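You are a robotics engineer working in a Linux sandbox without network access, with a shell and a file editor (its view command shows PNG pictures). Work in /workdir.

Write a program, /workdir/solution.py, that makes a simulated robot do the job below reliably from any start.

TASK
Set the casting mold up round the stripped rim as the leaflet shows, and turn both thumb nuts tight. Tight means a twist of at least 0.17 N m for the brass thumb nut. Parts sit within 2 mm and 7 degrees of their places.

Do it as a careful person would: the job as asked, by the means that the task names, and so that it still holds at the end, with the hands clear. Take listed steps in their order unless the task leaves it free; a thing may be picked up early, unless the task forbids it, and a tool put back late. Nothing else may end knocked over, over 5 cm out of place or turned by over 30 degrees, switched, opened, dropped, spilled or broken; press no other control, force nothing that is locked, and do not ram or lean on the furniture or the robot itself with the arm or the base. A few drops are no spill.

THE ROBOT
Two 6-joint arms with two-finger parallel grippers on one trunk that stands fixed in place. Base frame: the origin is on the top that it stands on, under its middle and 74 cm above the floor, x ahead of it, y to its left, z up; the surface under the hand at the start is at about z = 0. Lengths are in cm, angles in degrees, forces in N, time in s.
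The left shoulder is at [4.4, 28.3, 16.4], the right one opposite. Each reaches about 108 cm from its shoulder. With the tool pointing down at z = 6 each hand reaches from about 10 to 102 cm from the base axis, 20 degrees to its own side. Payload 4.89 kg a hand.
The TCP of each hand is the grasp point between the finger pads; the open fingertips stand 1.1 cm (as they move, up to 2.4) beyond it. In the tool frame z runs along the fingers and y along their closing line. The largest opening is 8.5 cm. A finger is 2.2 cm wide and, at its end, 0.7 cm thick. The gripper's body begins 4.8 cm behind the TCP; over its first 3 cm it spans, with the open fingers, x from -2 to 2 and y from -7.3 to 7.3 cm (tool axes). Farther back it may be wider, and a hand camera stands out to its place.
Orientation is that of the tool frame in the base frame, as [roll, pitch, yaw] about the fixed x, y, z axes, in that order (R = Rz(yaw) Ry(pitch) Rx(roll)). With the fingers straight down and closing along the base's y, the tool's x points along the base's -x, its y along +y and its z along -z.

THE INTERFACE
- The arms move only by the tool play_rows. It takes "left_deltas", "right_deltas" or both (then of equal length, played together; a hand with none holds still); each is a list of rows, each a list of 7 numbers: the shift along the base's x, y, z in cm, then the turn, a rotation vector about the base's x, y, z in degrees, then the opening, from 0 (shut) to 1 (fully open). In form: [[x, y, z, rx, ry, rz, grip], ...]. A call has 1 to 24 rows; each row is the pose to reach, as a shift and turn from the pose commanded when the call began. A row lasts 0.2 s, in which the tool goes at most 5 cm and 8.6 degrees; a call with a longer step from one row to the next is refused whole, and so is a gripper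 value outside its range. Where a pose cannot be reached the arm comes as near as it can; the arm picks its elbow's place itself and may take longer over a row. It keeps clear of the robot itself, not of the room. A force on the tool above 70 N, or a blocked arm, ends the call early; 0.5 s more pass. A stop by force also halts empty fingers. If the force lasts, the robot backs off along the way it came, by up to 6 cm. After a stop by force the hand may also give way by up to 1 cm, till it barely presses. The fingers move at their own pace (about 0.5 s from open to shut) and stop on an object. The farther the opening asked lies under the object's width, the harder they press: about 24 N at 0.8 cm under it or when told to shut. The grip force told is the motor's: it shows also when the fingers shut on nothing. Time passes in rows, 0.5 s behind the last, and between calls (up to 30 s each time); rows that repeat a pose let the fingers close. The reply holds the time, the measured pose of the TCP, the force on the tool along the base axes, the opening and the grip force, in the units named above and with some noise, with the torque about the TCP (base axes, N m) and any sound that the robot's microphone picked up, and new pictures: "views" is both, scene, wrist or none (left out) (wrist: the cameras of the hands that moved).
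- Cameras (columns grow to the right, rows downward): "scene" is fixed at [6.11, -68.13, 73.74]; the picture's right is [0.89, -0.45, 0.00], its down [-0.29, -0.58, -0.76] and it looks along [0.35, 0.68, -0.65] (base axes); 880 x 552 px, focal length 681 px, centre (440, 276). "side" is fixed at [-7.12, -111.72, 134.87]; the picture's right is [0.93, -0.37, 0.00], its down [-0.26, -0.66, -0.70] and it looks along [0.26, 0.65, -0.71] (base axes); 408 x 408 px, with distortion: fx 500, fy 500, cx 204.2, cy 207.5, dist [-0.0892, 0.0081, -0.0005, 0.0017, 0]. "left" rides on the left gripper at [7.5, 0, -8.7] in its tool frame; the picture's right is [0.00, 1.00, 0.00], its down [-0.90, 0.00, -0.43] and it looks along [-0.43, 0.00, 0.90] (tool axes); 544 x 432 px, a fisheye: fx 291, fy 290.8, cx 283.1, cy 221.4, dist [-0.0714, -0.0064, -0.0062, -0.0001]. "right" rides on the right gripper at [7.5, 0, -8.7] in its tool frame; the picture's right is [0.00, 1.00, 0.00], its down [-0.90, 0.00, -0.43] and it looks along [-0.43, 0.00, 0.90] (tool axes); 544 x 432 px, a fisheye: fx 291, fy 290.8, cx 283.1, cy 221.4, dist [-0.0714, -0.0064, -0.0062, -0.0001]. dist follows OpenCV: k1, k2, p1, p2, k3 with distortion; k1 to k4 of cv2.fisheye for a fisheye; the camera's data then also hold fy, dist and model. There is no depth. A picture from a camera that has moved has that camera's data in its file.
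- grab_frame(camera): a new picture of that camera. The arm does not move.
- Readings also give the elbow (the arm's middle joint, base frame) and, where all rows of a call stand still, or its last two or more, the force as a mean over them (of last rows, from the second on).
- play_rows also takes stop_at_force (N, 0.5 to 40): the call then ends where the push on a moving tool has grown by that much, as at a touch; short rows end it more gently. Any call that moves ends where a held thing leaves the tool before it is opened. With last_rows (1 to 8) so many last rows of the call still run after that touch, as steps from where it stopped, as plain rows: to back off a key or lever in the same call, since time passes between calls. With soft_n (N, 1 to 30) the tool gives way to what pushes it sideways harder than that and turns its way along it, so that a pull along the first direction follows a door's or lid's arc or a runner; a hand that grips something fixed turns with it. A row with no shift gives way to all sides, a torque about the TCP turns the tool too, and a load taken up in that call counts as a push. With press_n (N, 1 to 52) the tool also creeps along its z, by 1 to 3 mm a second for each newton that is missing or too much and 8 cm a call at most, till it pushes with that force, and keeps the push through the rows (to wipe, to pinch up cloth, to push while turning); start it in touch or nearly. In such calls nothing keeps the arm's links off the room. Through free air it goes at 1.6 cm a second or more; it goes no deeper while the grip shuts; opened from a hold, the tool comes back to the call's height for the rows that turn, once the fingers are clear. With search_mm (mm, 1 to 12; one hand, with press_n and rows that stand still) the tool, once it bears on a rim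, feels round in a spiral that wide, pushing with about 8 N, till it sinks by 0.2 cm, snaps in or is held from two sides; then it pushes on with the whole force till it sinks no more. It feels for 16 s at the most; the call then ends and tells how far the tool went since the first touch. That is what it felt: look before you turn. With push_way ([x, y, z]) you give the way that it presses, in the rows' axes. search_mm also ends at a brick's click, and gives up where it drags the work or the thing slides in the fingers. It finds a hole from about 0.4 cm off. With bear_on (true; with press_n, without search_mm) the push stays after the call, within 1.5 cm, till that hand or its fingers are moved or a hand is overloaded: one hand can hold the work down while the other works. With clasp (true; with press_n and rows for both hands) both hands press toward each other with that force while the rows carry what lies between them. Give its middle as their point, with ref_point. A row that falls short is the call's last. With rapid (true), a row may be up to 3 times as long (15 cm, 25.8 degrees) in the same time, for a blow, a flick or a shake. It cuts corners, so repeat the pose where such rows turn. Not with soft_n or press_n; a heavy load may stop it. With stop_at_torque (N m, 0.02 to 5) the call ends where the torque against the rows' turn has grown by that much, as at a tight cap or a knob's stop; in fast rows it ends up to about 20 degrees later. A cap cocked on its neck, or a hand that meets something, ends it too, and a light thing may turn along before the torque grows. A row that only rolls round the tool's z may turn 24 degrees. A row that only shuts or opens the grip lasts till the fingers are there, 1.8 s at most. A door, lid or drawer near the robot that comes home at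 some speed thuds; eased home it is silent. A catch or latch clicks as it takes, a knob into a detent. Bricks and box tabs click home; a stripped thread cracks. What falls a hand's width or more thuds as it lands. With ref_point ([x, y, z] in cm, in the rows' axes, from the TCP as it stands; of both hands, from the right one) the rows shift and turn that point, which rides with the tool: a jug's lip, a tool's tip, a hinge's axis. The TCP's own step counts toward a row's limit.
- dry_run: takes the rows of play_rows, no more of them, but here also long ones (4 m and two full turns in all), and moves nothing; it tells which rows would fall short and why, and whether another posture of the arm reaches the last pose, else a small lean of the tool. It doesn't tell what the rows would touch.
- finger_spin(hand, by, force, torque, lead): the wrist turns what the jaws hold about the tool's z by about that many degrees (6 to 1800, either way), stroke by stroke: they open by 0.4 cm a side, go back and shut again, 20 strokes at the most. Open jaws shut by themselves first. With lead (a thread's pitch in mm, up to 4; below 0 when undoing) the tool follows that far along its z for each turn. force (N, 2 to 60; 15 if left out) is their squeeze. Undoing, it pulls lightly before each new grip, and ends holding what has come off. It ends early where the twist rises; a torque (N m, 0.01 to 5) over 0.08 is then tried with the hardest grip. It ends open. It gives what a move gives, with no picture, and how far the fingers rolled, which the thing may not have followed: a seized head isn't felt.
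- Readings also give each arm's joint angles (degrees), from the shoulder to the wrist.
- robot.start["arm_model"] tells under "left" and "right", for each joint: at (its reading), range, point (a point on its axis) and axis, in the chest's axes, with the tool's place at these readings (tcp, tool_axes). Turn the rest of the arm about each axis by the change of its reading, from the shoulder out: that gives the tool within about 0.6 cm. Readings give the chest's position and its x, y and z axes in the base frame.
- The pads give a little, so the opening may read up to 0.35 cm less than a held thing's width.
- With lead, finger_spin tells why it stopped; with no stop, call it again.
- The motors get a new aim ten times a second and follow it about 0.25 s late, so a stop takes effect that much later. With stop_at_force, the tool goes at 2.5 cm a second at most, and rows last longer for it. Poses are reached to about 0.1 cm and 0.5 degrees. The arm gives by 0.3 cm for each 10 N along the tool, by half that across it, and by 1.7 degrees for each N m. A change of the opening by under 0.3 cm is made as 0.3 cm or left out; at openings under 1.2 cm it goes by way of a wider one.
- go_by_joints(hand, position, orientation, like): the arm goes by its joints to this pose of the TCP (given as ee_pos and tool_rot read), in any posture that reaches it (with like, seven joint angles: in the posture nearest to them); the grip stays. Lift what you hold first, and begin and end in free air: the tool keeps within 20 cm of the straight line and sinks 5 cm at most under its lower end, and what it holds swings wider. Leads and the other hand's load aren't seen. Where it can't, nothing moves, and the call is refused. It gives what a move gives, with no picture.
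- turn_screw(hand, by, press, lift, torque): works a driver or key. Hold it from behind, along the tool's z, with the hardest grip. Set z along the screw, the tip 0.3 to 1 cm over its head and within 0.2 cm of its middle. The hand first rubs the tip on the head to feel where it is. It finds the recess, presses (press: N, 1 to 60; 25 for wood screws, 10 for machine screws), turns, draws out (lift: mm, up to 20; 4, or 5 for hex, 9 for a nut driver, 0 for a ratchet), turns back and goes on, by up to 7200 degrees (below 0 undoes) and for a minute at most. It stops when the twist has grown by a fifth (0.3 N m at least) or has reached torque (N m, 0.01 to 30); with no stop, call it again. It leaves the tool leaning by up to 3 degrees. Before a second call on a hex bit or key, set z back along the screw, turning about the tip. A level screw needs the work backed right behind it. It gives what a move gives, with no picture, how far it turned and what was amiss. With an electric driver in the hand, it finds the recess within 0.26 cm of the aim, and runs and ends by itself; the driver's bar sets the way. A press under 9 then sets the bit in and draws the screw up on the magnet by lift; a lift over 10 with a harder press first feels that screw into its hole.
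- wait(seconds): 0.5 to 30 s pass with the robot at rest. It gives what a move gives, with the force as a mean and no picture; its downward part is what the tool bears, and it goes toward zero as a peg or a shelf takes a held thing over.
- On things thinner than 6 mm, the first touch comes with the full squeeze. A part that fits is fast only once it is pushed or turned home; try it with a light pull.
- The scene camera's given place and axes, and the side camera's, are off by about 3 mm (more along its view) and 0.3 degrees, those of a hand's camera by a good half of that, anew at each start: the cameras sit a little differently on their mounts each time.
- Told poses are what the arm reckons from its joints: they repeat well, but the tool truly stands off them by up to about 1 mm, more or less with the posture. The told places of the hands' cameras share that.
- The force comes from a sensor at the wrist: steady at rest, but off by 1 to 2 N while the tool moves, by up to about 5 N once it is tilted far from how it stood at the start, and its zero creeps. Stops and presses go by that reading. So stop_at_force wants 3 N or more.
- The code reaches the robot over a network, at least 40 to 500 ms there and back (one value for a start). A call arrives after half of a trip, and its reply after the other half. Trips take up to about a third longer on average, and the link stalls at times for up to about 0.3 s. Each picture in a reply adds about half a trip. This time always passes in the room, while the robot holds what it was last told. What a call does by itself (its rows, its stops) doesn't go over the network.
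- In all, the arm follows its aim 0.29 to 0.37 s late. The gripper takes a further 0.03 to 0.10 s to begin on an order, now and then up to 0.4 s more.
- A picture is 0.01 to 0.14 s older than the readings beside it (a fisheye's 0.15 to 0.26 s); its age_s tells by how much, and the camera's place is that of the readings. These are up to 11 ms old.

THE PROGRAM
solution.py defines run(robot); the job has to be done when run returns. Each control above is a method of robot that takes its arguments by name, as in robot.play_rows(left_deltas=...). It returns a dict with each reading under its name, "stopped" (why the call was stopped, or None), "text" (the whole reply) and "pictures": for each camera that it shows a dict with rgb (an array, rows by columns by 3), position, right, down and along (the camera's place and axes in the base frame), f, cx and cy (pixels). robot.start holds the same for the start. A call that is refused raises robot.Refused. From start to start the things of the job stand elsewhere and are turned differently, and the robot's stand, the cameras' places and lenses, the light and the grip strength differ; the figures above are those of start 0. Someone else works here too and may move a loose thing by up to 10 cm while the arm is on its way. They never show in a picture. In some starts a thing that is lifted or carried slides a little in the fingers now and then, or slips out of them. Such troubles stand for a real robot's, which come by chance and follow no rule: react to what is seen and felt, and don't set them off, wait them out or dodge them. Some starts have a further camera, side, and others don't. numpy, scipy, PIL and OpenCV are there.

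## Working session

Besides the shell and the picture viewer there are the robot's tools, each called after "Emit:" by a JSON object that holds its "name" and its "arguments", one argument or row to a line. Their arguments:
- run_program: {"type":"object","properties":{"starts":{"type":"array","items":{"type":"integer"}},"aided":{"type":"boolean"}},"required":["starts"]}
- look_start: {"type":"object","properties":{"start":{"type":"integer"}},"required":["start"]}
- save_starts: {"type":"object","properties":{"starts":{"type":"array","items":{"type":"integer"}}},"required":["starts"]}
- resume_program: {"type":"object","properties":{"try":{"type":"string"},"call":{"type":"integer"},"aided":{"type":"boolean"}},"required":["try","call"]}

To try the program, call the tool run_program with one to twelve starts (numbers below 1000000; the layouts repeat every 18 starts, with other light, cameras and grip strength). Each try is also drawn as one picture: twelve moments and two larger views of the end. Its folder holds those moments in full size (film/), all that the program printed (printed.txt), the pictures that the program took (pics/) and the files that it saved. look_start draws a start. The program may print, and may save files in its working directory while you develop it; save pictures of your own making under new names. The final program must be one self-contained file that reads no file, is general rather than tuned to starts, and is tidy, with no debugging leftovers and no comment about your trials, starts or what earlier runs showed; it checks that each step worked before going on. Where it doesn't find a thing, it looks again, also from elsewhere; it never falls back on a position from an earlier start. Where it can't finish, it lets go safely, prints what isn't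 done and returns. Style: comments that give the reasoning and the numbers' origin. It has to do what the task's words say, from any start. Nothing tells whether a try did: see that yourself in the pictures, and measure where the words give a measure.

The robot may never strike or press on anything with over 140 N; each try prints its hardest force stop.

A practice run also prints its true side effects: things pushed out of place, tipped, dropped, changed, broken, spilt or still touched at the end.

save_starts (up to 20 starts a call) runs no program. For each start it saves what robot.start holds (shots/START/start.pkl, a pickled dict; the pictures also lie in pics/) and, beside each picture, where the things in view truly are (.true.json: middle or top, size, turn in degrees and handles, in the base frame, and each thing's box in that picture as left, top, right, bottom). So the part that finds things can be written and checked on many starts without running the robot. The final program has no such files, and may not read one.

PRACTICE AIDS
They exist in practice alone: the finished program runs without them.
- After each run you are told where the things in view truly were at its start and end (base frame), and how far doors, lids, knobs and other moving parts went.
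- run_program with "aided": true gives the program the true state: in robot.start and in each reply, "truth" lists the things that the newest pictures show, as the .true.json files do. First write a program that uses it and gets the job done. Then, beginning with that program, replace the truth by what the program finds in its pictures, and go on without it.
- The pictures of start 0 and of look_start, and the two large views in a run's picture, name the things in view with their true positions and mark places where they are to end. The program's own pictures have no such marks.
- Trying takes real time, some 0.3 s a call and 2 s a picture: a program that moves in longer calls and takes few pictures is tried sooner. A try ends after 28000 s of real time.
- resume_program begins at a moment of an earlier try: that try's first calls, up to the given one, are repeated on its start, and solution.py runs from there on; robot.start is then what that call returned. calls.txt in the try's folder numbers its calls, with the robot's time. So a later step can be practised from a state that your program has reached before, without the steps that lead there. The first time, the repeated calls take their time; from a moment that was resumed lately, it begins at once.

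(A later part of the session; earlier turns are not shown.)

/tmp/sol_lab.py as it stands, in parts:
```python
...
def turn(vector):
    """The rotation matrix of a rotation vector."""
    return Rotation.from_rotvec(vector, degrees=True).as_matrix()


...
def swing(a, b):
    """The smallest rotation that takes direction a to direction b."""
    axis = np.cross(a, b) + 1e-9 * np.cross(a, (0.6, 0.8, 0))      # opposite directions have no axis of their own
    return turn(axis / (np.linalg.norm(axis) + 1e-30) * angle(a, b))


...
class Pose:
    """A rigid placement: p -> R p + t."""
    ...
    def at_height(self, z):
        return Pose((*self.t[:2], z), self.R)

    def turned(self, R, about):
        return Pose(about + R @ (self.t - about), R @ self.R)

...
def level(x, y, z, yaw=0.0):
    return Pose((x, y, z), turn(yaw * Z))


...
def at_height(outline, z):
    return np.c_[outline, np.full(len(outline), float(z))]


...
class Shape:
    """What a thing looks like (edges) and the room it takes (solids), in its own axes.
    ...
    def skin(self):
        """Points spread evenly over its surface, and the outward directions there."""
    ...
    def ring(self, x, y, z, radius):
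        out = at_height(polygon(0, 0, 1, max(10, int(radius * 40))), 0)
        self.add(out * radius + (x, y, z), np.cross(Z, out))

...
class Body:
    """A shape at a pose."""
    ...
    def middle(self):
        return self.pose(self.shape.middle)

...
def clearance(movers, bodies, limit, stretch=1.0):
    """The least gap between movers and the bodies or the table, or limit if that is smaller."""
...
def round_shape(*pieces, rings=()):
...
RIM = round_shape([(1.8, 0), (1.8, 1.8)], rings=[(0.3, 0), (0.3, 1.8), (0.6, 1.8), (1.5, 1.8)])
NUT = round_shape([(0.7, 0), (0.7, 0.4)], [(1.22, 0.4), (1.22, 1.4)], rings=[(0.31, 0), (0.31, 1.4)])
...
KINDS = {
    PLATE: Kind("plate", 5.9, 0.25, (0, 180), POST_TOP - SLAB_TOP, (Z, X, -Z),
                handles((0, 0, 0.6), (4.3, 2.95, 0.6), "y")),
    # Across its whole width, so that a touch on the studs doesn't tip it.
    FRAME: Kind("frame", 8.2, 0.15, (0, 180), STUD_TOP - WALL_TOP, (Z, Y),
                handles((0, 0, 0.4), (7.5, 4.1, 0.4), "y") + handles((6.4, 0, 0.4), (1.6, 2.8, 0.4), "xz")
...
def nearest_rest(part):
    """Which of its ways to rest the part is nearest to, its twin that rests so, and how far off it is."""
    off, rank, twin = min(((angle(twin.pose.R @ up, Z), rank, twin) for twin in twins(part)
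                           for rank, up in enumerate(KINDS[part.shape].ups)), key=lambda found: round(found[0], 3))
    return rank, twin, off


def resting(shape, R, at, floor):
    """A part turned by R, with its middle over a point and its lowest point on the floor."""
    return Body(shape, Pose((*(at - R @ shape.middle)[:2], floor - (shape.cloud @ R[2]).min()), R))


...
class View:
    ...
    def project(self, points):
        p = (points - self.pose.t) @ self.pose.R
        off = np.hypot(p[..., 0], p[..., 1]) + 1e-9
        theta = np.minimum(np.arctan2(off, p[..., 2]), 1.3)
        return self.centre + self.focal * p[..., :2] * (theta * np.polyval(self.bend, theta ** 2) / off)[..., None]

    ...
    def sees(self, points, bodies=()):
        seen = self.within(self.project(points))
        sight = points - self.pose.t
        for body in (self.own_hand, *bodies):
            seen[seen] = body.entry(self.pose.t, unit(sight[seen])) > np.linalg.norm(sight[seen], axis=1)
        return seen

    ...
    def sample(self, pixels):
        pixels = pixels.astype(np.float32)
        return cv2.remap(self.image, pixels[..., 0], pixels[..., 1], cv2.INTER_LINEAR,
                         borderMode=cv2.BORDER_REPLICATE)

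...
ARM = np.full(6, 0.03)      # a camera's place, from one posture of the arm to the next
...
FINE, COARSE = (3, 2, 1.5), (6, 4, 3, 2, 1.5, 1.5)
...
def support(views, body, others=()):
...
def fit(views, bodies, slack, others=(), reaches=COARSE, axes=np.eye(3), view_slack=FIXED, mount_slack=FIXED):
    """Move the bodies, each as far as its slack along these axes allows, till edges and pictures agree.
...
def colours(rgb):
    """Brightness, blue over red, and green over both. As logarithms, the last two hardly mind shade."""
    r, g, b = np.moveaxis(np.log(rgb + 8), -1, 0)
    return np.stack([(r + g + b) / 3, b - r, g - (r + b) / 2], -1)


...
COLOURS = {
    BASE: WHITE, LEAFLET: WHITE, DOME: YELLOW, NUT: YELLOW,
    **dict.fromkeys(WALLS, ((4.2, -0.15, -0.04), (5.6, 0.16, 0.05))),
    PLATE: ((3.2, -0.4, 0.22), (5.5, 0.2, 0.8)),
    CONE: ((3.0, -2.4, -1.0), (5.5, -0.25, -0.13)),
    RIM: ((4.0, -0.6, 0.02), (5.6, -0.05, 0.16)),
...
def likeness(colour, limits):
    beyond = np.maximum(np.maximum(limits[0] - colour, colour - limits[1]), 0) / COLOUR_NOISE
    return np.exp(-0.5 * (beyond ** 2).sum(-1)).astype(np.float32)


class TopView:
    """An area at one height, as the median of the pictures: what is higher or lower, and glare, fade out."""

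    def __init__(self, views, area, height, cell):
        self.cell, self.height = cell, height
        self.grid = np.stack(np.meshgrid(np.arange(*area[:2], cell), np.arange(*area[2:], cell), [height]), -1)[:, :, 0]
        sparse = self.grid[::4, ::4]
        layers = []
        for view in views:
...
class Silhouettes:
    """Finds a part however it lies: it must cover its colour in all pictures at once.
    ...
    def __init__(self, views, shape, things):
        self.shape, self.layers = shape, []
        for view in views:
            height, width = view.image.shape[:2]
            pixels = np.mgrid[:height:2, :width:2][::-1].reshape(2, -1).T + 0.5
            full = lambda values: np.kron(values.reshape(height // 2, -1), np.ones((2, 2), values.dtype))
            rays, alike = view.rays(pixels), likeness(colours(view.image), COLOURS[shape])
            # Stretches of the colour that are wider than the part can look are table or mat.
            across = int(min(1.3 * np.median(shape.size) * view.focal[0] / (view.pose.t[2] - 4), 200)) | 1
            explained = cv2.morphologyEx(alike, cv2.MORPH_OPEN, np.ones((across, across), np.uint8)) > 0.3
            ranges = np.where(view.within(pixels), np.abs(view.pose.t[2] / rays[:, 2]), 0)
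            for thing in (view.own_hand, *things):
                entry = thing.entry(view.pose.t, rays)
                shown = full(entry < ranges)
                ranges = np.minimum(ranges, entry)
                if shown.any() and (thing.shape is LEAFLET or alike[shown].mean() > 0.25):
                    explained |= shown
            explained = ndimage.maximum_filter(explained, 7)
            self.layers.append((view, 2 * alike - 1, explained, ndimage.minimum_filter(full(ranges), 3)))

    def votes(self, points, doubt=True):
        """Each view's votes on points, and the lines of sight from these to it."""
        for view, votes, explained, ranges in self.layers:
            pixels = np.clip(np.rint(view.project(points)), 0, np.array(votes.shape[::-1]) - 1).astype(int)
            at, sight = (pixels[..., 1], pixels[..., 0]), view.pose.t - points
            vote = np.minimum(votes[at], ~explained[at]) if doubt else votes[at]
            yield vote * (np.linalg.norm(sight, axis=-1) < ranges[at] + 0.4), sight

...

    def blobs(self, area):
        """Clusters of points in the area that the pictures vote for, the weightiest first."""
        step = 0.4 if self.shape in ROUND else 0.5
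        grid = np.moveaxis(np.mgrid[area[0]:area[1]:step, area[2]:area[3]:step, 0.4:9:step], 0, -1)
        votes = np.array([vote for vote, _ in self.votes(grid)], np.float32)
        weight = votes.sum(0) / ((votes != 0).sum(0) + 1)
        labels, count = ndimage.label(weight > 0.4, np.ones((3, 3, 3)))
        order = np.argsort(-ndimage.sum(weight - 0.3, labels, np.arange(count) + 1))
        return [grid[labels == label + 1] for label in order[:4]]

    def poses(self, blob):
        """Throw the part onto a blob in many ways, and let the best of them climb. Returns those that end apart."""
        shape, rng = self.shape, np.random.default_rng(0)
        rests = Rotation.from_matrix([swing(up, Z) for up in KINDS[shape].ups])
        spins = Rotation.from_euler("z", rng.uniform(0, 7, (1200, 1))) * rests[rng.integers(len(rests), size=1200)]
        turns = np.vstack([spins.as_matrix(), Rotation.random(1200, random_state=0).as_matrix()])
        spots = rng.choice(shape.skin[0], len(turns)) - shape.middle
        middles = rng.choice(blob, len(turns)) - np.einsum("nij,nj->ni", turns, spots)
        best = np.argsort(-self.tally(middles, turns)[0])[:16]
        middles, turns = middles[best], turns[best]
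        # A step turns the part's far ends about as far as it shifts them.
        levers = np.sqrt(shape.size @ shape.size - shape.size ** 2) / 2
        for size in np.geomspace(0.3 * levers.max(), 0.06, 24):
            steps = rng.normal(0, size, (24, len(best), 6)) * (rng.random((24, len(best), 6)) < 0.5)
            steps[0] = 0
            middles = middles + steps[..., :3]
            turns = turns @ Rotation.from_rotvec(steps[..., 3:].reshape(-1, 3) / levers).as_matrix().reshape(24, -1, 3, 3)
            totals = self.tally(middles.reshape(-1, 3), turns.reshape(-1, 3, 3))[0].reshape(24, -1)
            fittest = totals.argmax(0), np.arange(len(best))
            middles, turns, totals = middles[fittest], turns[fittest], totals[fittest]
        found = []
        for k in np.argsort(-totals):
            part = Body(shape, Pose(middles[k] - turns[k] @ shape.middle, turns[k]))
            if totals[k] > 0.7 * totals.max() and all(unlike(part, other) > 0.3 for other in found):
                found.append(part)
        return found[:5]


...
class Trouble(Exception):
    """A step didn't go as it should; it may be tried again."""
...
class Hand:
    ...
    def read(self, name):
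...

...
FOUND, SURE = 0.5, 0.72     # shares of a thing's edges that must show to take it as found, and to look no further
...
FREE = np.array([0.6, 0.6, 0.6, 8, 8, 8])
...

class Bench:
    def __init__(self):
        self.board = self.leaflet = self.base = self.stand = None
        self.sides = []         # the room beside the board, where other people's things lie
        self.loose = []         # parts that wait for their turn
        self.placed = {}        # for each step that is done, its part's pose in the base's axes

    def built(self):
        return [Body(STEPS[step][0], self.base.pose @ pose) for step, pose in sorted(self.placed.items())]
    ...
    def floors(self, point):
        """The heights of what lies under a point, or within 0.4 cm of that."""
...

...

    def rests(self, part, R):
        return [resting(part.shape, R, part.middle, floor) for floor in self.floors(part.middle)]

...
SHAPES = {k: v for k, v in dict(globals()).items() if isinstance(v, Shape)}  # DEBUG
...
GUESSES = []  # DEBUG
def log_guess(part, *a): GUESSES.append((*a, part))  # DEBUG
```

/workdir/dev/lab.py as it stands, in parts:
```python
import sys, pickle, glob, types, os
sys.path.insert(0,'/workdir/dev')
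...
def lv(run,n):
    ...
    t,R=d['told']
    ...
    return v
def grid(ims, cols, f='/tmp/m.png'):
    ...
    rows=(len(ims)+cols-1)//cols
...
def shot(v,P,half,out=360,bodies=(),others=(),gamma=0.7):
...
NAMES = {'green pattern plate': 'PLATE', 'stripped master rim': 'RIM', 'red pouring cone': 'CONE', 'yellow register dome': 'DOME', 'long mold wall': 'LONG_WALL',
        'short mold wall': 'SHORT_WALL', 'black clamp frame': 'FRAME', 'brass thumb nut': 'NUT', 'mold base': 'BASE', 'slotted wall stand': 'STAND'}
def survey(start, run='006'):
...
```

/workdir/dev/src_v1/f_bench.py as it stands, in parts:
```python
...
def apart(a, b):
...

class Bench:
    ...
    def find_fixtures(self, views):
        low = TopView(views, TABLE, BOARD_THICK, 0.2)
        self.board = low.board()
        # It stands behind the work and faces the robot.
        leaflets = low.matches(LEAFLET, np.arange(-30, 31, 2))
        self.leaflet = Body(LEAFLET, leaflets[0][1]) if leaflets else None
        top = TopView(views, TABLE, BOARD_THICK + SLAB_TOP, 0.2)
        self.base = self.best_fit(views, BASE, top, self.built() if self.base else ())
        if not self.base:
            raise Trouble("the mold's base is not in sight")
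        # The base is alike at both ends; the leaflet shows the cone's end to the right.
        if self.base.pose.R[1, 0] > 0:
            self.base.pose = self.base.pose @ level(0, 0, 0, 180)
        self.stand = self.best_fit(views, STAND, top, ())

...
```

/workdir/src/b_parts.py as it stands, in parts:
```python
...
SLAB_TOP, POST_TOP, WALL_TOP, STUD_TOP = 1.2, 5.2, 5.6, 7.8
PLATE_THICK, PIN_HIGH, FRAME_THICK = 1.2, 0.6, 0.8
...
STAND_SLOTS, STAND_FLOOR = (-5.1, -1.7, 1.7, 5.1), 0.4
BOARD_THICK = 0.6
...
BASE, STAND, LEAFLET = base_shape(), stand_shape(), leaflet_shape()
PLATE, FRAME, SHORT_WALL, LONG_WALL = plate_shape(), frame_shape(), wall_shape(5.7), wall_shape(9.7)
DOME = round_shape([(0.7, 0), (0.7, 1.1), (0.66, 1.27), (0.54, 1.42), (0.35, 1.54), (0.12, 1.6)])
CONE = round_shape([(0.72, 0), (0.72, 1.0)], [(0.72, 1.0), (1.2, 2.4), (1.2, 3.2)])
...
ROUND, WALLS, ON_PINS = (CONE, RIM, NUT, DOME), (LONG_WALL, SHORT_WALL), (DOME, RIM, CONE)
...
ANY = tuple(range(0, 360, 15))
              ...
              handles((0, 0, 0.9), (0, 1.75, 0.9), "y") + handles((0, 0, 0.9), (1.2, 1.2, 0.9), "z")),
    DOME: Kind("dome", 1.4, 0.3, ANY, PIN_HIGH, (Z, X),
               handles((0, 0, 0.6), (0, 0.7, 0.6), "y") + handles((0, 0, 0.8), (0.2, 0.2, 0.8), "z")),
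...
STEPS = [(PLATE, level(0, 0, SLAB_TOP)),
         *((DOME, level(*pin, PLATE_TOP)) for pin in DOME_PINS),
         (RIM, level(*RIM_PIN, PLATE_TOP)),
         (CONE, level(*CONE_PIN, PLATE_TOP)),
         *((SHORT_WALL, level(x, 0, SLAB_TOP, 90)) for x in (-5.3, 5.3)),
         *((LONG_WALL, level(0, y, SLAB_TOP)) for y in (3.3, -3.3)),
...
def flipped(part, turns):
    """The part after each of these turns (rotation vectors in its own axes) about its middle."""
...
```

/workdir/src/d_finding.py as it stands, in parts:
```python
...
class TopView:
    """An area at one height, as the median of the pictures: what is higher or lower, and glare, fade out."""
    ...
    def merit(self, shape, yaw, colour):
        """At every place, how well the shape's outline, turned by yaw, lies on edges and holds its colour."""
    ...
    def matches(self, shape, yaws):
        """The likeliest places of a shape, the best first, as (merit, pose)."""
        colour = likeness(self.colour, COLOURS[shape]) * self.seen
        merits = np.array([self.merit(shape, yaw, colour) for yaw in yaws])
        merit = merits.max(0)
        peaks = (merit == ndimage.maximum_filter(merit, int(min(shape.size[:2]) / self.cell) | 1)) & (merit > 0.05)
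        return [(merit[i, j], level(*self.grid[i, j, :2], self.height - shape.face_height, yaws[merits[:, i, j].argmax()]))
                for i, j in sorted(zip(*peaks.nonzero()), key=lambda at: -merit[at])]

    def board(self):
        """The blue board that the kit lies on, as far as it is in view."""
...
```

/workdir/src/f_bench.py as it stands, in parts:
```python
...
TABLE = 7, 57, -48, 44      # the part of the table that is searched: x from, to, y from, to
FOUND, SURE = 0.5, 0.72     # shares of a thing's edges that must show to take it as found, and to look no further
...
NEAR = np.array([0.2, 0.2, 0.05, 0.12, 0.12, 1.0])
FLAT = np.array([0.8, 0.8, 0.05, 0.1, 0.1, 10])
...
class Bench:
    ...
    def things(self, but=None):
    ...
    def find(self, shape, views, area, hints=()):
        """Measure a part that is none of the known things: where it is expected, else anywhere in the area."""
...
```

View /tmp/m.png

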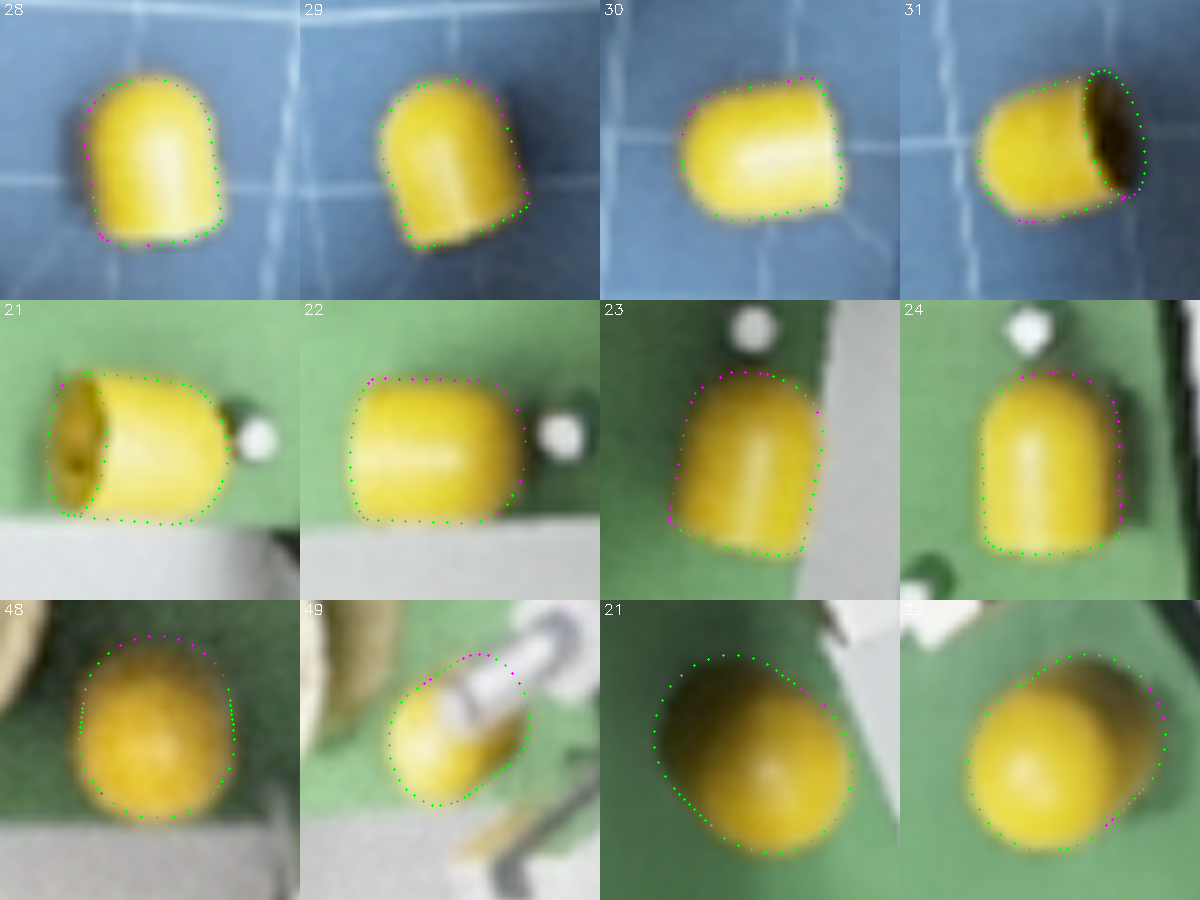

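```bash
cd /workdir; python3 - <<'E'
p='src/b_parts.py'; s=open(p).read()
s=s.replace("[(0.7, 0), (0.7, 1.1), (0.66, 1.27), (0.54, 1.42), (0.35, 1.54), (0.12, 1.6)]","[(0.7, 0), (0.7, 0.95), (0.66, 1.17), (0.55, 1.37), (0.37, 1.52), (0.12, 1.61)]")
s=s.replace('''0.3, ANY, PIN_HIGH, (Z, X),''','''0.3, ANY, PIN_HIGH, (Z, turn(93 * Y) @ Z),''')
open(p,'w').write(s)
E
cat >> src/f_bench.py <<'E'

    def find_fixtures(self, views):
        low = TopView(views, TABLE, BOARD_THICK, 0.2)
        self.board = low.board()
        # The leaflet stands behind the work and faces the robot.
        leaflets = low.matches(LEAFLET, np.arange(-30, 31, 2))
        self.leaflet = Body(LEAFLET, leaflets[0]) if leaflets else None
        top = TopView(views, TABLE, BOARD_THICK + SLAB_TOP, 0.2)
        base = self.fixture(views, BASE, top)
        if not base:
            raise Trouble("the mold's base is not in sight")
        # The base is alike at both ends; the leaflet shows the cone's end to the right.
        self.base = base if base.pose.R[1, 0] < 0 else flipped(base, [180 * Z])[0]
        self.stand = self.fixture(views, STAND, top)

    def fixture(self, views, shape, top):
        for pose in top.matches(shape, np.arange(0, 180, 4))[:3]:
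            body = Body(shape, pose.at_height(BOARD_THICK))
            within = [Body(STEPS[step][0], body.pose @ seat) for step, seat in self.placed.items() if shape is BASE]
            fit(views, [body], [FLAT], within, view_slack=2 * ARM)
            if support(views, body, within).share > FOUND:
                return body

    def missing(self, shape):
        """How many parts of this shape are neither placed nor known to lie somewhere."""
        return sum(s is shape for s, _ in STEPS) - sum(thing.shape is shape for thing in self.things())

    def find_parts(self, views):
        """Find all parts that aren't placed. A small part fits into a big one of its colour, so these go first."""
        self.loose = []
        for y in STAND_SLOTS if self.stand else ():
            walls = [Body(shape, self.stand.pose @ level(0, y, STAND_FLOOR)) for shape in WALLS if self.missing(shape)]
            for wall in walls:
                fit(views, [wall], [NEAR], [self.stand], FINE)
            shares = [support(views, wall, [self.stand]).share for wall in walls]
            if max(shares, default=0) > FOUND + 0.1:
                self.loose.append(walls[np.argmax(shares)])
        for shape in (PLATE, FRAME, *WALLS, *ROUND):
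            while self.missing(shape) and (part := self.find(shape, views, TABLE)):
                self.loose.append(part)
E
python3 - <<'E'
p='/workdir/src/d_finding.py'; s=open(p).read()
s=s.replace('''"""The likeliest places of a shape, the best first, as (merit, pose)."""''','''"""The likeliest poses of a shape, the best first."""''')
s=s.replace('''        return [(merit[i, j], level(*self.grid[i, j, :2], self.height - shape.face_height, yaws[merits[:, i, j].argmax()]))
''','''        return [level(*self.grid[i, j, :2], self.height - shape.face_height, yaws[merits[:, i, j].argmax()])
''')
open(p,'w').write(s)
E
cat > dev/l35.py <<'E'
from lab import *
import time
for start in map(int,sys.argv[1:]):
    vs,truth=survey(start); b=Bench(); t0=time.time()
    b.find_fixtures(vs); t1=time.time(); GUESSES.clear(); b.find_parts(vs)
    out=[]
    for t in truth:
        if NAMES.get(t['name']) in (None,'BASE','STAND'): continue
        sh=SHAPES[NAMES[t['name']]]; c=[p for p in b.loose if p.shape is sh]
        p=min(c,key=lambda p:apart(p.middle,np.array(t['centre'])),default=None)
        g=[g for g in GUESSES if p and apart(g[5].middle,p.middle)<0.01 and g[5].shape is sh]
        bad=p is None or apart(p.middle,np.array(t['centre']))>0.6 or abs(p.pose.tilt-t['tilt'])>20 and sh in ROUND+(PLATE,)
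        out.append(('!!' if bad else '')+NAMES[t['name']][:3]+(' %.2f'%g[-1][1] if g else '')+(' %s/%s t%.0f/%.0f'%(p and p.middle.round(1),t['centre'],p.pose.tilt if p else -1,t['tilt']) if bad else ''))
    print(start,'t %.0f %.0f'%(t1-t0,time.time()-t1),len(GUESSES),' '.join(out),flush=True)
E
cd dev; (python3 l35.py 0 1 2 3 4 5 > /tmp/a.txt &  sleep 1; python3 l35.py 6 7 8 9 10 11 > /tmp/b.txt; wait); cat /tmp/a.txt /tmp/b.txt
```

```text
Still running in the background as job /tmp/bash_jobs.1000/5ae0bb1c16af (pid 3638).
```

```bash
cat /tmp/a.txt /tmp/b.txt; top -bn1 | head -12; free -m
```

```text
0 t 7 170 218 PLA 0.88 !!RIM 0.89 [ 21.6 -15.7   1.6]/[21.8, -15.7, 1.5] t180/0 CON 0.77 DOM 0.75 DOM 0.71 LON SHO LON SHO FRA 0.84 NUT 0.86 NUT 0.90
1 t 5 133 232 PLA 0.89 !!RIM 0.91 [19.4 13.4  1.6]/[19.4, 13.4, 1.5] t180/0 CON 0.89 DOM 0.82 DOM 0.87 LON SHO LON SHO FRA 0.91 NUT 0.90 NUT 0.88
2 t 4 138 276 PLA 0.89 !!RIM 0.87 [30.   9.9  1.6]/[30.0, 9.9, 1.5] t180/0 CON 0.89 DOM 0.87 DOM 0.83 LON SHO LON SHO FRA 0.84 !!NUT None/[27.9, -5.3, 1.3] t-1/0 !!NUT None/[20.4, -14.1, 1.3] t-1/0
6 t 6 196 308 PLA 0.68 !!RIM 0.54 [  9.5 -40.4   1.8]/[41.6, -18.8, 1.5] t90/0 CON 0.91 DOM 0.90 DOM 0.62 LON SHO LON SHO FRA 0.80 NUT 0.89 !!NUT 0.89 [ 42.8 -27.8   1.3]/[18.6, -15.0, 1.3] t0/0
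7 t 7 175 335 PLA 0.62 !!RIM 0.87 [18.7 10.4  1.5]/[18.7, 10.6, 1.5] t180/0 CON 0.90 DOM 0.78 DOM 0.78 LON SHO LON SHO FRA 0.93 !!NUT 0.48 [ 19.6 -11.4   1.8]/[19.5, -11.5, 1.3] t111/0 !!NUT 0.62 [19.3 -6.5  1.7]/[19.4, -6.3, 1.3] t171/0
8 t 5 147 275 PLA 0.88 !!RIM 0.89 [20.  17.3  1.6]/[20.0, 17.4, 1.5] t180/0 CON 0.88 DOM 0.86 DOM 0.86 LON SHO LON SHO FRA 0.93 NUT 0.91 NUT 0.43
top - 20:13:52 up  3:22,  0 users,  load average: 3.64, 3.11, 1.73
Tasks: 84 total, 3 running, 81 sleep, 0 d-sleep, 0 stopped, 0 zombie
%Cpu(s):100.0 us,  0.0 sy,  0.0 ni,  0.0 id,  0.0 wa,  0.0 hi,  0.0 si,  0.0 st 
MiB Mem :   3984.7 total,   3458.2 free,    536.2 used,    212.9 buff/cache     
MiB Swap:      0.0 total,      0.0 free,      0.0 used.   3448.6 avail Mem 

  PID USER      PR  NI    VIRT    RES    SHR S  %CPU  %MEM     TIME+ COMMAND
 3645 agent     20   0  641072 187184  53184 R 116.2   4.6   9:39.41 python3.13
 3650 agent     20   0  611812 157476  53188 R  83.6   3.9   9:40.12 python3.13
    1 root      10 -10   65852  13516   9968 S   4.6   0.3   0:34.31 process_a+
 3672 agent     20   0    8484   5592   3332 R   4.6   0.1   0:00.01 top
    2 root      20   0       0      0      0 S   0.0   0.0   0:00.00 kthreadd
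               total        used        free      shared  buff/cache   available
Mem:            3984         534        3459          13         212        3449
Swap:              0           0           0
```

```bash
kill -- -$(cat /tmp/bash_jobs.1000/5ae0bb1c16af/pid); cd /workdir; python3 - <<'E'
p='src/f_bench.py'; s=open(p).read()
old=s[s.index('    def rests(self, part, R):'):s.index('    def find_fixtures(')]
new='''    def rests(self, part, turns):
        """The part, turned in each of these ways, on each floor under it."""
        return [resting(part.shape, R, part.middle, floor) for R in turns for floor in self.floors(part.middle)]

    def fitted(self, guess, slack, views):
        """Fit a guess; one that may lean is also tried resting flat. Gives what could be true, with its merit."""
        others = [thing for thing in self.things() if thing is not self.leaflet]
        fit(views, [guess], [slack], others)
        share, colour = support(views, guess, others).share, colour_share(views, guess, others)
        gap = clearance([guess], others, 0.5)
        # Parts mostly rest flat, and mostly upright; that decides between fits that are about as good.
        merit = share + 0.5 * colour + 0.1 * (slack is FLAT) + 0.03 * (guess.pose.tilt < 5)
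        log_guess(guess, merit, share, colour, gap, slack is FLAT)  # DEBUG
        refuted = any(shape is guess.shape and apart(point, guess.middle) < 1.5 for shape, point in self.refuted)
        if share > FOUND and colour > 0.5 and -0.3 < gap < 0.4 and not refuted:
            yield Fit(merit, share * (slack is FLAT), guess)
        if slack is FREE:
            rank, twin, off = nearest_rest(guess)
            R = swing(twin.pose.R @ KINDS[guess.shape].ups[rank], Z) @ guess.pose.R
            for part in self.rests(guess, [R]) if off < 25 else ():
                yield from self.fitted(part, FLAT, views)

    def guesses(self, shape, views, area):
        """Groups of guesses with their slack: first upright where the view from above shows the part's
        outline, then in any way where the pictures show its colour."""
        things = self.things()
        if shape not in WALLS:
            top = TopView(views, area, max(shape.size[2], 1.6), 0.2)
            places = [Body(shape, pose) for pose in top.matches(shape, [0] if shape in ROUND else range(0, 180, 4))]
            alike = [thing for thing in things if thing is self.leaflet or COLOURS.get(thing.shape) is COLOURS[shape]]
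            places = [part for part in places if all(thing.distance(part.middle[None], 1) > 0.3 for thing in alike)]
            for part in places[:3]:
                yield self.rests(part, [part.pose.R]), FREE
        silhouettes = Silhouettes(views, shape, things)
        turns = [turn(yaw * Z) @ swing(up, Z) for up in KINDS[shape].ups for yaw in range(0, 360, 30 if up[0] else 360)]
        for blob in silhouettes.blobs(area):
            parts = silhouettes.poses(blob)
            # A small part's outline tells little of how it is turned.
            yield self.rests(parts[0], turns) if parts and shape in ROUND else (), FLAT
            yield parts, FREE

    def find(self, shape, views, area, hints=(), enough=SURE):
        """Measure a part that is none of the known things: where it is expected, else anywhere in the area."""
        fits = []
        for parts, slack in itertools.chain([(hints, FREE)], self.guesses(shape, views, area)):
            fits += [fitted for part in parts for fitted in self.fitted(part, slack, views)]
            if any(fitted.certainty > enough for fitted in fits):
                break
        if not fits:
            return None
        part = max(fits, key=lambda fitted: fitted.merit).part
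        # Only the pins tell the plate's ends and sides apart, and only lip and hub the rim's.
        turns = {PLATE: (0 * Z, Z, X, Y), RIM: (0 * Z, X)}.get(shape, (0 * Z,))
        return max(flipped(part, 180 * np.array(turns)), key=lambda part: support(views, part, self.things()).margin)

'''
s=s.replace(old,new)
s=s.replace("self.find(shape, views, TABLE))","self.find(shape, views, TABLE, enough=FOUND + 0.05))")
s=s.replace('''        self.placed = {} ''','''        self.refuted = []       # (shape, point) where a close look showed no such part
        self.placed = {} ''')
s=s.replace('''class Bench:''','''class Fit(typing.NamedTuple):
    merit: float
    certainty: float
    part: Body


class Bench:''')
open(p,'w').write(s)
p='src/d_finding.py'; s=open(p).read()
old=s[s.index('    def votes(self, points, doubt'):s.index('    def blobs(')]
new='''    @staticmethod
    def votes(layers, points):
        """Each view's votes on points, and the lines of sight from these to it."""
        for view, votes, ranges in layers:
            pixels = np.clip(np.rint(view.project(points)), 0, np.array(votes.shape[::-1]) - 1).astype(int)
            at, sight = (pixels[..., 1], pixels[..., 0]), view.pose.t - points
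            distance = np.sqrt(np.einsum("...i,...i", sight, sight))
            yield votes[at] * (distance < ranges[at] + 0.4), sight, distance

    def tally(self, layers, middles, turns):
        """For poses given by middle and rotation, the votes within the outline, each by its size in the picture."""
        points, facing = self.shape.skin
        points = middles[:, None] + (points - self.shape.middle) @ turns.swapaxes(1, 2)
        facing = facing @ turns.swapaxes(1, 2)
        return sum((vote * np.maximum(np.einsum("...i,...i", facing, sight), 0) / distance ** 3).sum(1)
                   for vote, sight, distance in self.votes(layers, points))

'''
s=s.replace(old,new)
s=s.replace('''            explained = ndimage.maximum_filter(explained, 7)
            self.layers.append((view, 2 * alike - 1, explained, ndimage.minimum_filter(full(ranges), 3)))
''','''            votes = np.minimum(2 * alike - 1, ~ndimage.maximum_filter(explained, 7))
            self.layers.append((view, votes, ndimage.minimum_filter(full(ranges), 3)))
''')
s=s.replace("[vote for vote, _ in self.votes(grid)]","[vote for vote, _, _ in self.votes(self.layers, grid)]")
s=s.replace('''        shape, rng = self.shape, np.random.default_rng(0)
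''','''        shape, rng = self.shape, np.random.default_rng(0)
        shown = np.argsort([-vote.sum() for vote, _, _ in self.votes(self.layers, blob)])
        layers = [self.layers[k] for k in shown[:4]]
''')
s=s.replace("self.tally(middles, turns)[0])","self.tally(layers, middles, turns))")
s=s.replace("self.tally(middles.reshape(-1, 3), turns.reshape(-1, 3, 3))[0].reshape(24, -1)","self.tally(layers, middles.reshape(-1, 3), turns.reshape(-1, 3, 3)).reshape(24, -1)")
s=s.replace('''class TopView:''','''def colour_share(views, part, others):
    """How much of what is seen of a part has its colour."""
    points, found = part.pose(part.shape.skin[0]), [np.zeros(2)]
    for view in views:
        seen = view.sees(points, (part, *others))
        found.append(likeness(colours(view.sample(view.project(points[None]))[0]), COLOURS[part.shape])[seen])
    return np.concatenate(found).mean()


class TopView:''')
open(p,'w').write(s)
p='src/c_vision.py'; s=open(p).read()
s=s.replace('''        off = np.hypot(p[..., 0], p[..., 1]) + 1e-9
''','''        off = np.sqrt(p[..., 0] ** 2 + p[..., 1] ** 2) + 1e-9
''')
open(p,'w').write(s)
E
sed -i 's#open(./tmp/sol_lab.py.,.w.).write(_src); sys.path.insert(0,./tmp.)#os.makedirs("/tmp/lab%d"%os.getpid(),exist_ok=True); open("/tmp/lab%d/sol_lab.py"%os.getpid(),"w").write(_src); sys.path.insert(0,"/tmp/lab%d"%os.getpid())#; s#^import sys, pickle, glob, types, os#import sys, pickle, glob, types, os\nos.environ["OMP_NUM_THREADS"]=os.environ["OPENBLAS_NUM_THREADS"]="1"#' dev/lab.py; head -8 dev/lab.py
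cd dev; (timeout 500 python3 l35.py 0 1 2 3 4 5 > /tmp/a.txt &  timeout 500 python3 l35.py 6 7 8 9 10 11 > /tmp/b.txt; wait); cat /tmp/a.txt /tmp/b.txt | sed 's/!!RIM \([0-9.]*\) [^t]*t180\/0/RIMflip \1/'
```

```text
import sys, pickle, glob, types, os
os.environ["OMP_NUM_THREADS"]=os.environ["OPENBLAS_NUM_THREADS"]="1"
sys.path.insert(0,'/workdir/dev')
from PIL import Image
_src=''.join(open(f).read() for f in sorted(glob.glob('/workdir/src/[a-y]_*.py')))+open('/workdir/src/z_debug.py').read()
os.makedirs("/tmp/lab%d"%os.getpid(),exist_ok=True); open("/tmp/lab%d/sol_lab.py"%os.getpid(),"w").write(_src); sys.path.insert(0,"/tmp/lab%d"%os.getpid())
from sol_lab import *
import sol_lab as S
0 t 3 6 16 PLA 0.62 RIMflip 0.69 CON 0.77 DOM 0.75 DOM 0.71 LON SHO LON SHO FRA 0.84 NUT 0.86 NUT 0.90
1 t 3 5 16 PLA 0.62 RIMflip 0.71 CON 0.89 DOM 0.83 DOM 0.86 LON SHO LON SHO FRA 0.91 NUT 0.90 NUT 0.88
2 t 3 28 177 PLA 0.69 RIMflip 0.65 CON 0.89 DOM 0.87 DOM 0.83 LON SHO LON SHO FRA 0.84 !!NUT 0.52 [28.2 -5.6  1.8]/[27.9, -5.3, 1.3] t90/0 !!NUT 0.52 [28.2 -5.6  1.8]/[20.4, -14.1, 1.3] t90/0
3 t 3 42 278 PLA 0.64 !!RIM None/[16.9, 17.9, 1.3] t-1/14 CON 0.89 DOM 0.80 DOM 0.72 LON SHO LON SHO FRA 0.75 !!NUT 0.52 [ 27.3 -23.1   1.8]/[20.6, -9.0, 1.3] t90/0 !!NUT 0.52 [ 27.3 -23.1   1.8]/[27.1, -22.9, 1.3] t90/0
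4 t 3 5 16 PLA 0.86 RIMflip 0.72 CON 0.87 DOM 0.94 DOM 0.89 LON SHO LON SHO FRA 0.90 NUT 0.89 NUT 0.91
5 t 3 8 34 PLA 0.61 RIM 0.75 CON 0.82 !!DOM 0.70 [14.6  1.1  0.8]/[14.5, 1.1, 0.7] t0/90 DOM 0.81 LON SHO LON SHO FRA 0.88 NUT 0.81 NUT 0.85
6 t 3 5 16 PLA 0.87 RIMflip 0.65 CON 0.91 DOM 0.90 DOM 0.89 LON SHO LON SHO FRA 0.80 NUT 0.89 NUT 0.91
7 t 3 5 16 PLA 0.62 RIMflip 0.69 CON 0.90 DOM 0.78 DOM 0.78 LON SHO LON SHO FRA 0.93 NUT 0.87 NUT 0.83
8 t 3 5 16 PLA 0.66 RIMflip 0.71 CON 0.88 DOM 0.86 DOM 0.86 LON SHO LON SHO FRA 0.93 NUT 0.91 NUT 0.87
9 t 3 20 110 PLA 0.66 RIMflip 0.51 CON 0.75 DOM 0.84 DOM 0.80 LON SHO LON SHO FRA 0.68 NUT 0.73 NUT 0.80
10 t 3 6 16 PLA 0.84 RIMflip 0.60 CON 0.86 DOM 0.82 DOM 0.74 LON SHO LON SHO FRA 0.88 NUT 0.84 NUT 0.82
11 t 3 5 16 PLA 0.84 RIMflip 0.61 CON 0.86 DOM 0.83 DOM 0.80 LON SHO LON SHO FRA 0.88 NUT 0.75 NUT 0.85
```

```bash
cd /workdir/dev; cat > l36.py <<'E'
from lab import *
for start,shape,P in ((2,NUT,(27.9,-5.3,1.3)),(2,NUT,(20.4,-14.1,1.3)),(3,NUT,(27.1,-22.9,1.3)),(3,NUT,(20.6,-9,1.3)),(3,RIM,(16.9,17.9,1.3)),(9,RIM,None),(0,RIM,(21.8,-15.7,1.5))):
    vs,truth=survey(start); b=Bench(); b.find_fixtures(vs)
    if P is None: P=[t['centre'] for t in truth if 'rim' in t['name']][0]
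    GUESSES.clear(); list(b.fitted(Body(shape,Pose(np.array(P)-shape.middle)),FREE,vs))
    print(start,P,['merit %.2f share %.2f col %.2f gap %.2f flat %d'%g[:5] for g in GUESSES])
    part=GUESSES[0][5]; pts=part.pose(shape.skin[0]); c=np.vstack([colours(v.sample(v.project(pts[None]))[0])[v.sees(pts,[part])] for v in vs])
    print('    ',np.percentile(c,[10,50,90],axis=0).round(2).T.tolist())
E
python3 l36.py
```

```text
2 (27.9, -5.3, 1.3) ['merit 1.13 share 0.88 col 0.43 gap 0.00 flat 0', 'merit 1.22 share 0.88 col 0.42 gap 0.01 flat 1']
     [[4.29, 5.1, 5.45], [-0.72, -0.3, -0.01], [0.04, 0.11, 0.27]]
2 (20.4, -14.1, 1.3) ['merit 1.13 share 0.90 col 0.40 gap -0.01 flat 0', 'merit 1.22 share 0.89 col 0.41 gap 0.00 flat 1']
     [[4.28, 5.06, 5.43], [-0.71, -0.28, 0.01], [0.04, 0.11, 0.25]]
3 (27.1, -22.9, 1.3) ['merit 1.09 share 0.83 col 0.47 gap 0.25 flat 0', 'merit 1.16 share 0.81 col 0.44 gap 0.18 flat 1']
     [[4.01, 5.04, 5.43], [-0.82, -0.3, -0.05], [0.07, 0.15, 0.36]]
3 (20.6, -9, 1.3) ['merit 1.05 share 0.81 col 0.43 gap 0.15 flat 0', 'merit 1.14 share 0.80 col 0.42 gap 0.12 flat 1']
     [[4.19, 5.05, 5.45], [-0.76, -0.26, 0.02], [0.05, 0.13, 0.29]]
3 (16.9, 17.9, 1.3) ['merit 1.11 share 0.64 col 0.95 gap -0.30 flat 0', 'merit 1.19 share 0.59 col 0.94 gap -0.59 flat 1']
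     [[4.68, 5.26, 5.48], [-0.24, -0.12, -0.03], [0.03, 0.05, 0.09]]
9 [13.3, 8.2, 0.9] ['merit 1.09 share 0.57 col 0.98 gap -0.39 flat 0', 'merit 1.14 share 0.52 col 0.98 gap -0.01 flat 1']
     [[4.56, 5.4, 5.52], [-0.22, -0.12, -0.07], [0.02, 0.04, 0.08]]
0 (21.8, -15.7, 1.5) ['merit 1.14 share 0.69 col 0.83 gap 0.08 flat 0', 'merit 1.23 share 0.68 col 0.84 gap 0.07 flat 1']
     [[4.59, 5.17, 5.42], [-0.2, -0.11, 0.08], [0.02, 0.05, 0.07]]
```

```bash
cd /workdir/dev; sed -i 's/colour > 0.5 and -0.3 < gap < 0.4/colour > 0.3 and -0.45 < gap < 0.45/' ../src/f_bench.py; cat > l37.py <<'E'
from lab import *
plain=round_shape([(1.8,0),(1.8,1.8)],rings=[(0.3,0),(0.3,1.8)])
cases=[('015_start3',(33,34),(16.7,17.8,1.3)),('015_start3',(36,37),(38.3,-8.6,3.9)),('016_start2',(48,49,50),(38.3,-3.6,3.9))]
for r in ('015_start0','015_start6','016_start4','016_start2'):
    L=open('../runs/%s/printed.txt'%r).read().split('\n')
    for l in L:
        if 'locate' in l and ' rim ' in l:
            n=int(l.split()[1]); P=np.array(list(map(float,l.split('(')[1].split('|')[0].split())))+.9*Z; cases.append((r,(n,n+1),P))
ims=[]
for run,ns,P in cases:
    vs=[lv(run,n) for n in ns]; part=Body(plain,Pose(np.array(P)-RIM.middle)); fit(vs,[part],[FREE])
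    out=[]
    for r in (0.5,0.6,0.7,0.8,0.9,1.0,1.2,1.3,1.4,1.5,1.6):
        s=Shape((1,1,1)); s.ring(0,0,1.8,r); out.append('%.1f:%.2f'%(r,support(vs,Body(s,part.pose)).share))
    full=Body(RIM,part.pose)
    print(run,ns,'%.2f'%support(vs,part).share,[ (round(x.share,2),x.margin) for x in (support(vs,p) for p in flipped(full,[0*Z,180*X]))],' '.join(out))
    ims.append(shot(vs[0],P,40,300,[full]))
grid(ims,4)
E
python3 l37.py
```

```text
015_start3 (33, 34) 0.70 [(np.float64(0.68), np.float64(90.0)), (np.float64(0.7), np.float64(66.0))] 0.5:0.09 0.6:0.70 0.7:0.30 0.8:0.32 0.9:0.27 1.0:0.20 1.2:0.22 1.3:0.46 1.4:0.24 1.5:0.58 1.6:0.59
015_start3 (36, 37) 0.72 [(np.float64(0.6), np.float64(52.0)), (np.float64(0.72), np.float64(69.0))] 0.5:0.24 0.6:0.60 0.7:0.23 0.8:0.26 0.9:0.16 1.0:0.26 1.2:0.23 1.3:0.23 1.4:0.40 1.5:0.28 1.6:0.73
016_start2 (48, 49, 50) 0.88 [(np.float64(0.77), np.float64(196.0)), (np.float64(0.88), np.float64(177.0))] 0.5:0.28 0.6:0.82 0.7:0.55 0.8:0.28 0.9:0.42 1.0:0.30 1.2:0.50 1.3:0.37 1.4:0.56 1.5:0.44 1.6:0.54
015_start0 (37, 38) 0.84 [(np.float64(0.68), np.float64(87.0)), (np.float64(0.84), np.float64(107.0))] 0.5:0.11 0.6:0.74 0.7:0.21 0.8:0.16 0.9:0.19 1.0:0.28 1.2:0.07 1.3:0.32 1.4:0.50 1.5:0.20 1.6:0.92
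015_start6 (35, 36) 0.91 [(np.float64(0.78), np.float64(134.0)), (np.float64(0.91), np.float64(130.0))] 0.5:0.13 0.6:0.79 0.7:0.28 0.8:0.33 0.9:0.26 1.0:0.25 1.2:0.21 1.3:0.17 1.4:0.49 1.5:0.37 1.6:0.92
016_start4 (32, 33) 0.94 [(np.float64(0.79), np.float64(141.0)), (np.float64(0.94), np.float64(137.0))] 0.5:0.07 0.6:0.77 0.7:0.26 0.8:0.41 0.9:0.19 1.0:0.18 1.2:0.25 1.3:0.20 1.4:0.54 1.5:0.38 1.6:0.91
016_start2 (28, 29) 0.91 [(np.float64(0.72), np.float64(109.0)), (np.float64(0.91), np.float64(130.0))] 0.5:0.22 0.6:0.70 0.7:0.16 0.8:0.41 0.9:0.34 1.0:0.36 1.2:0.34 1.3:0.42 1.4:0.61 1.5:0.21 1.6:0.89
```

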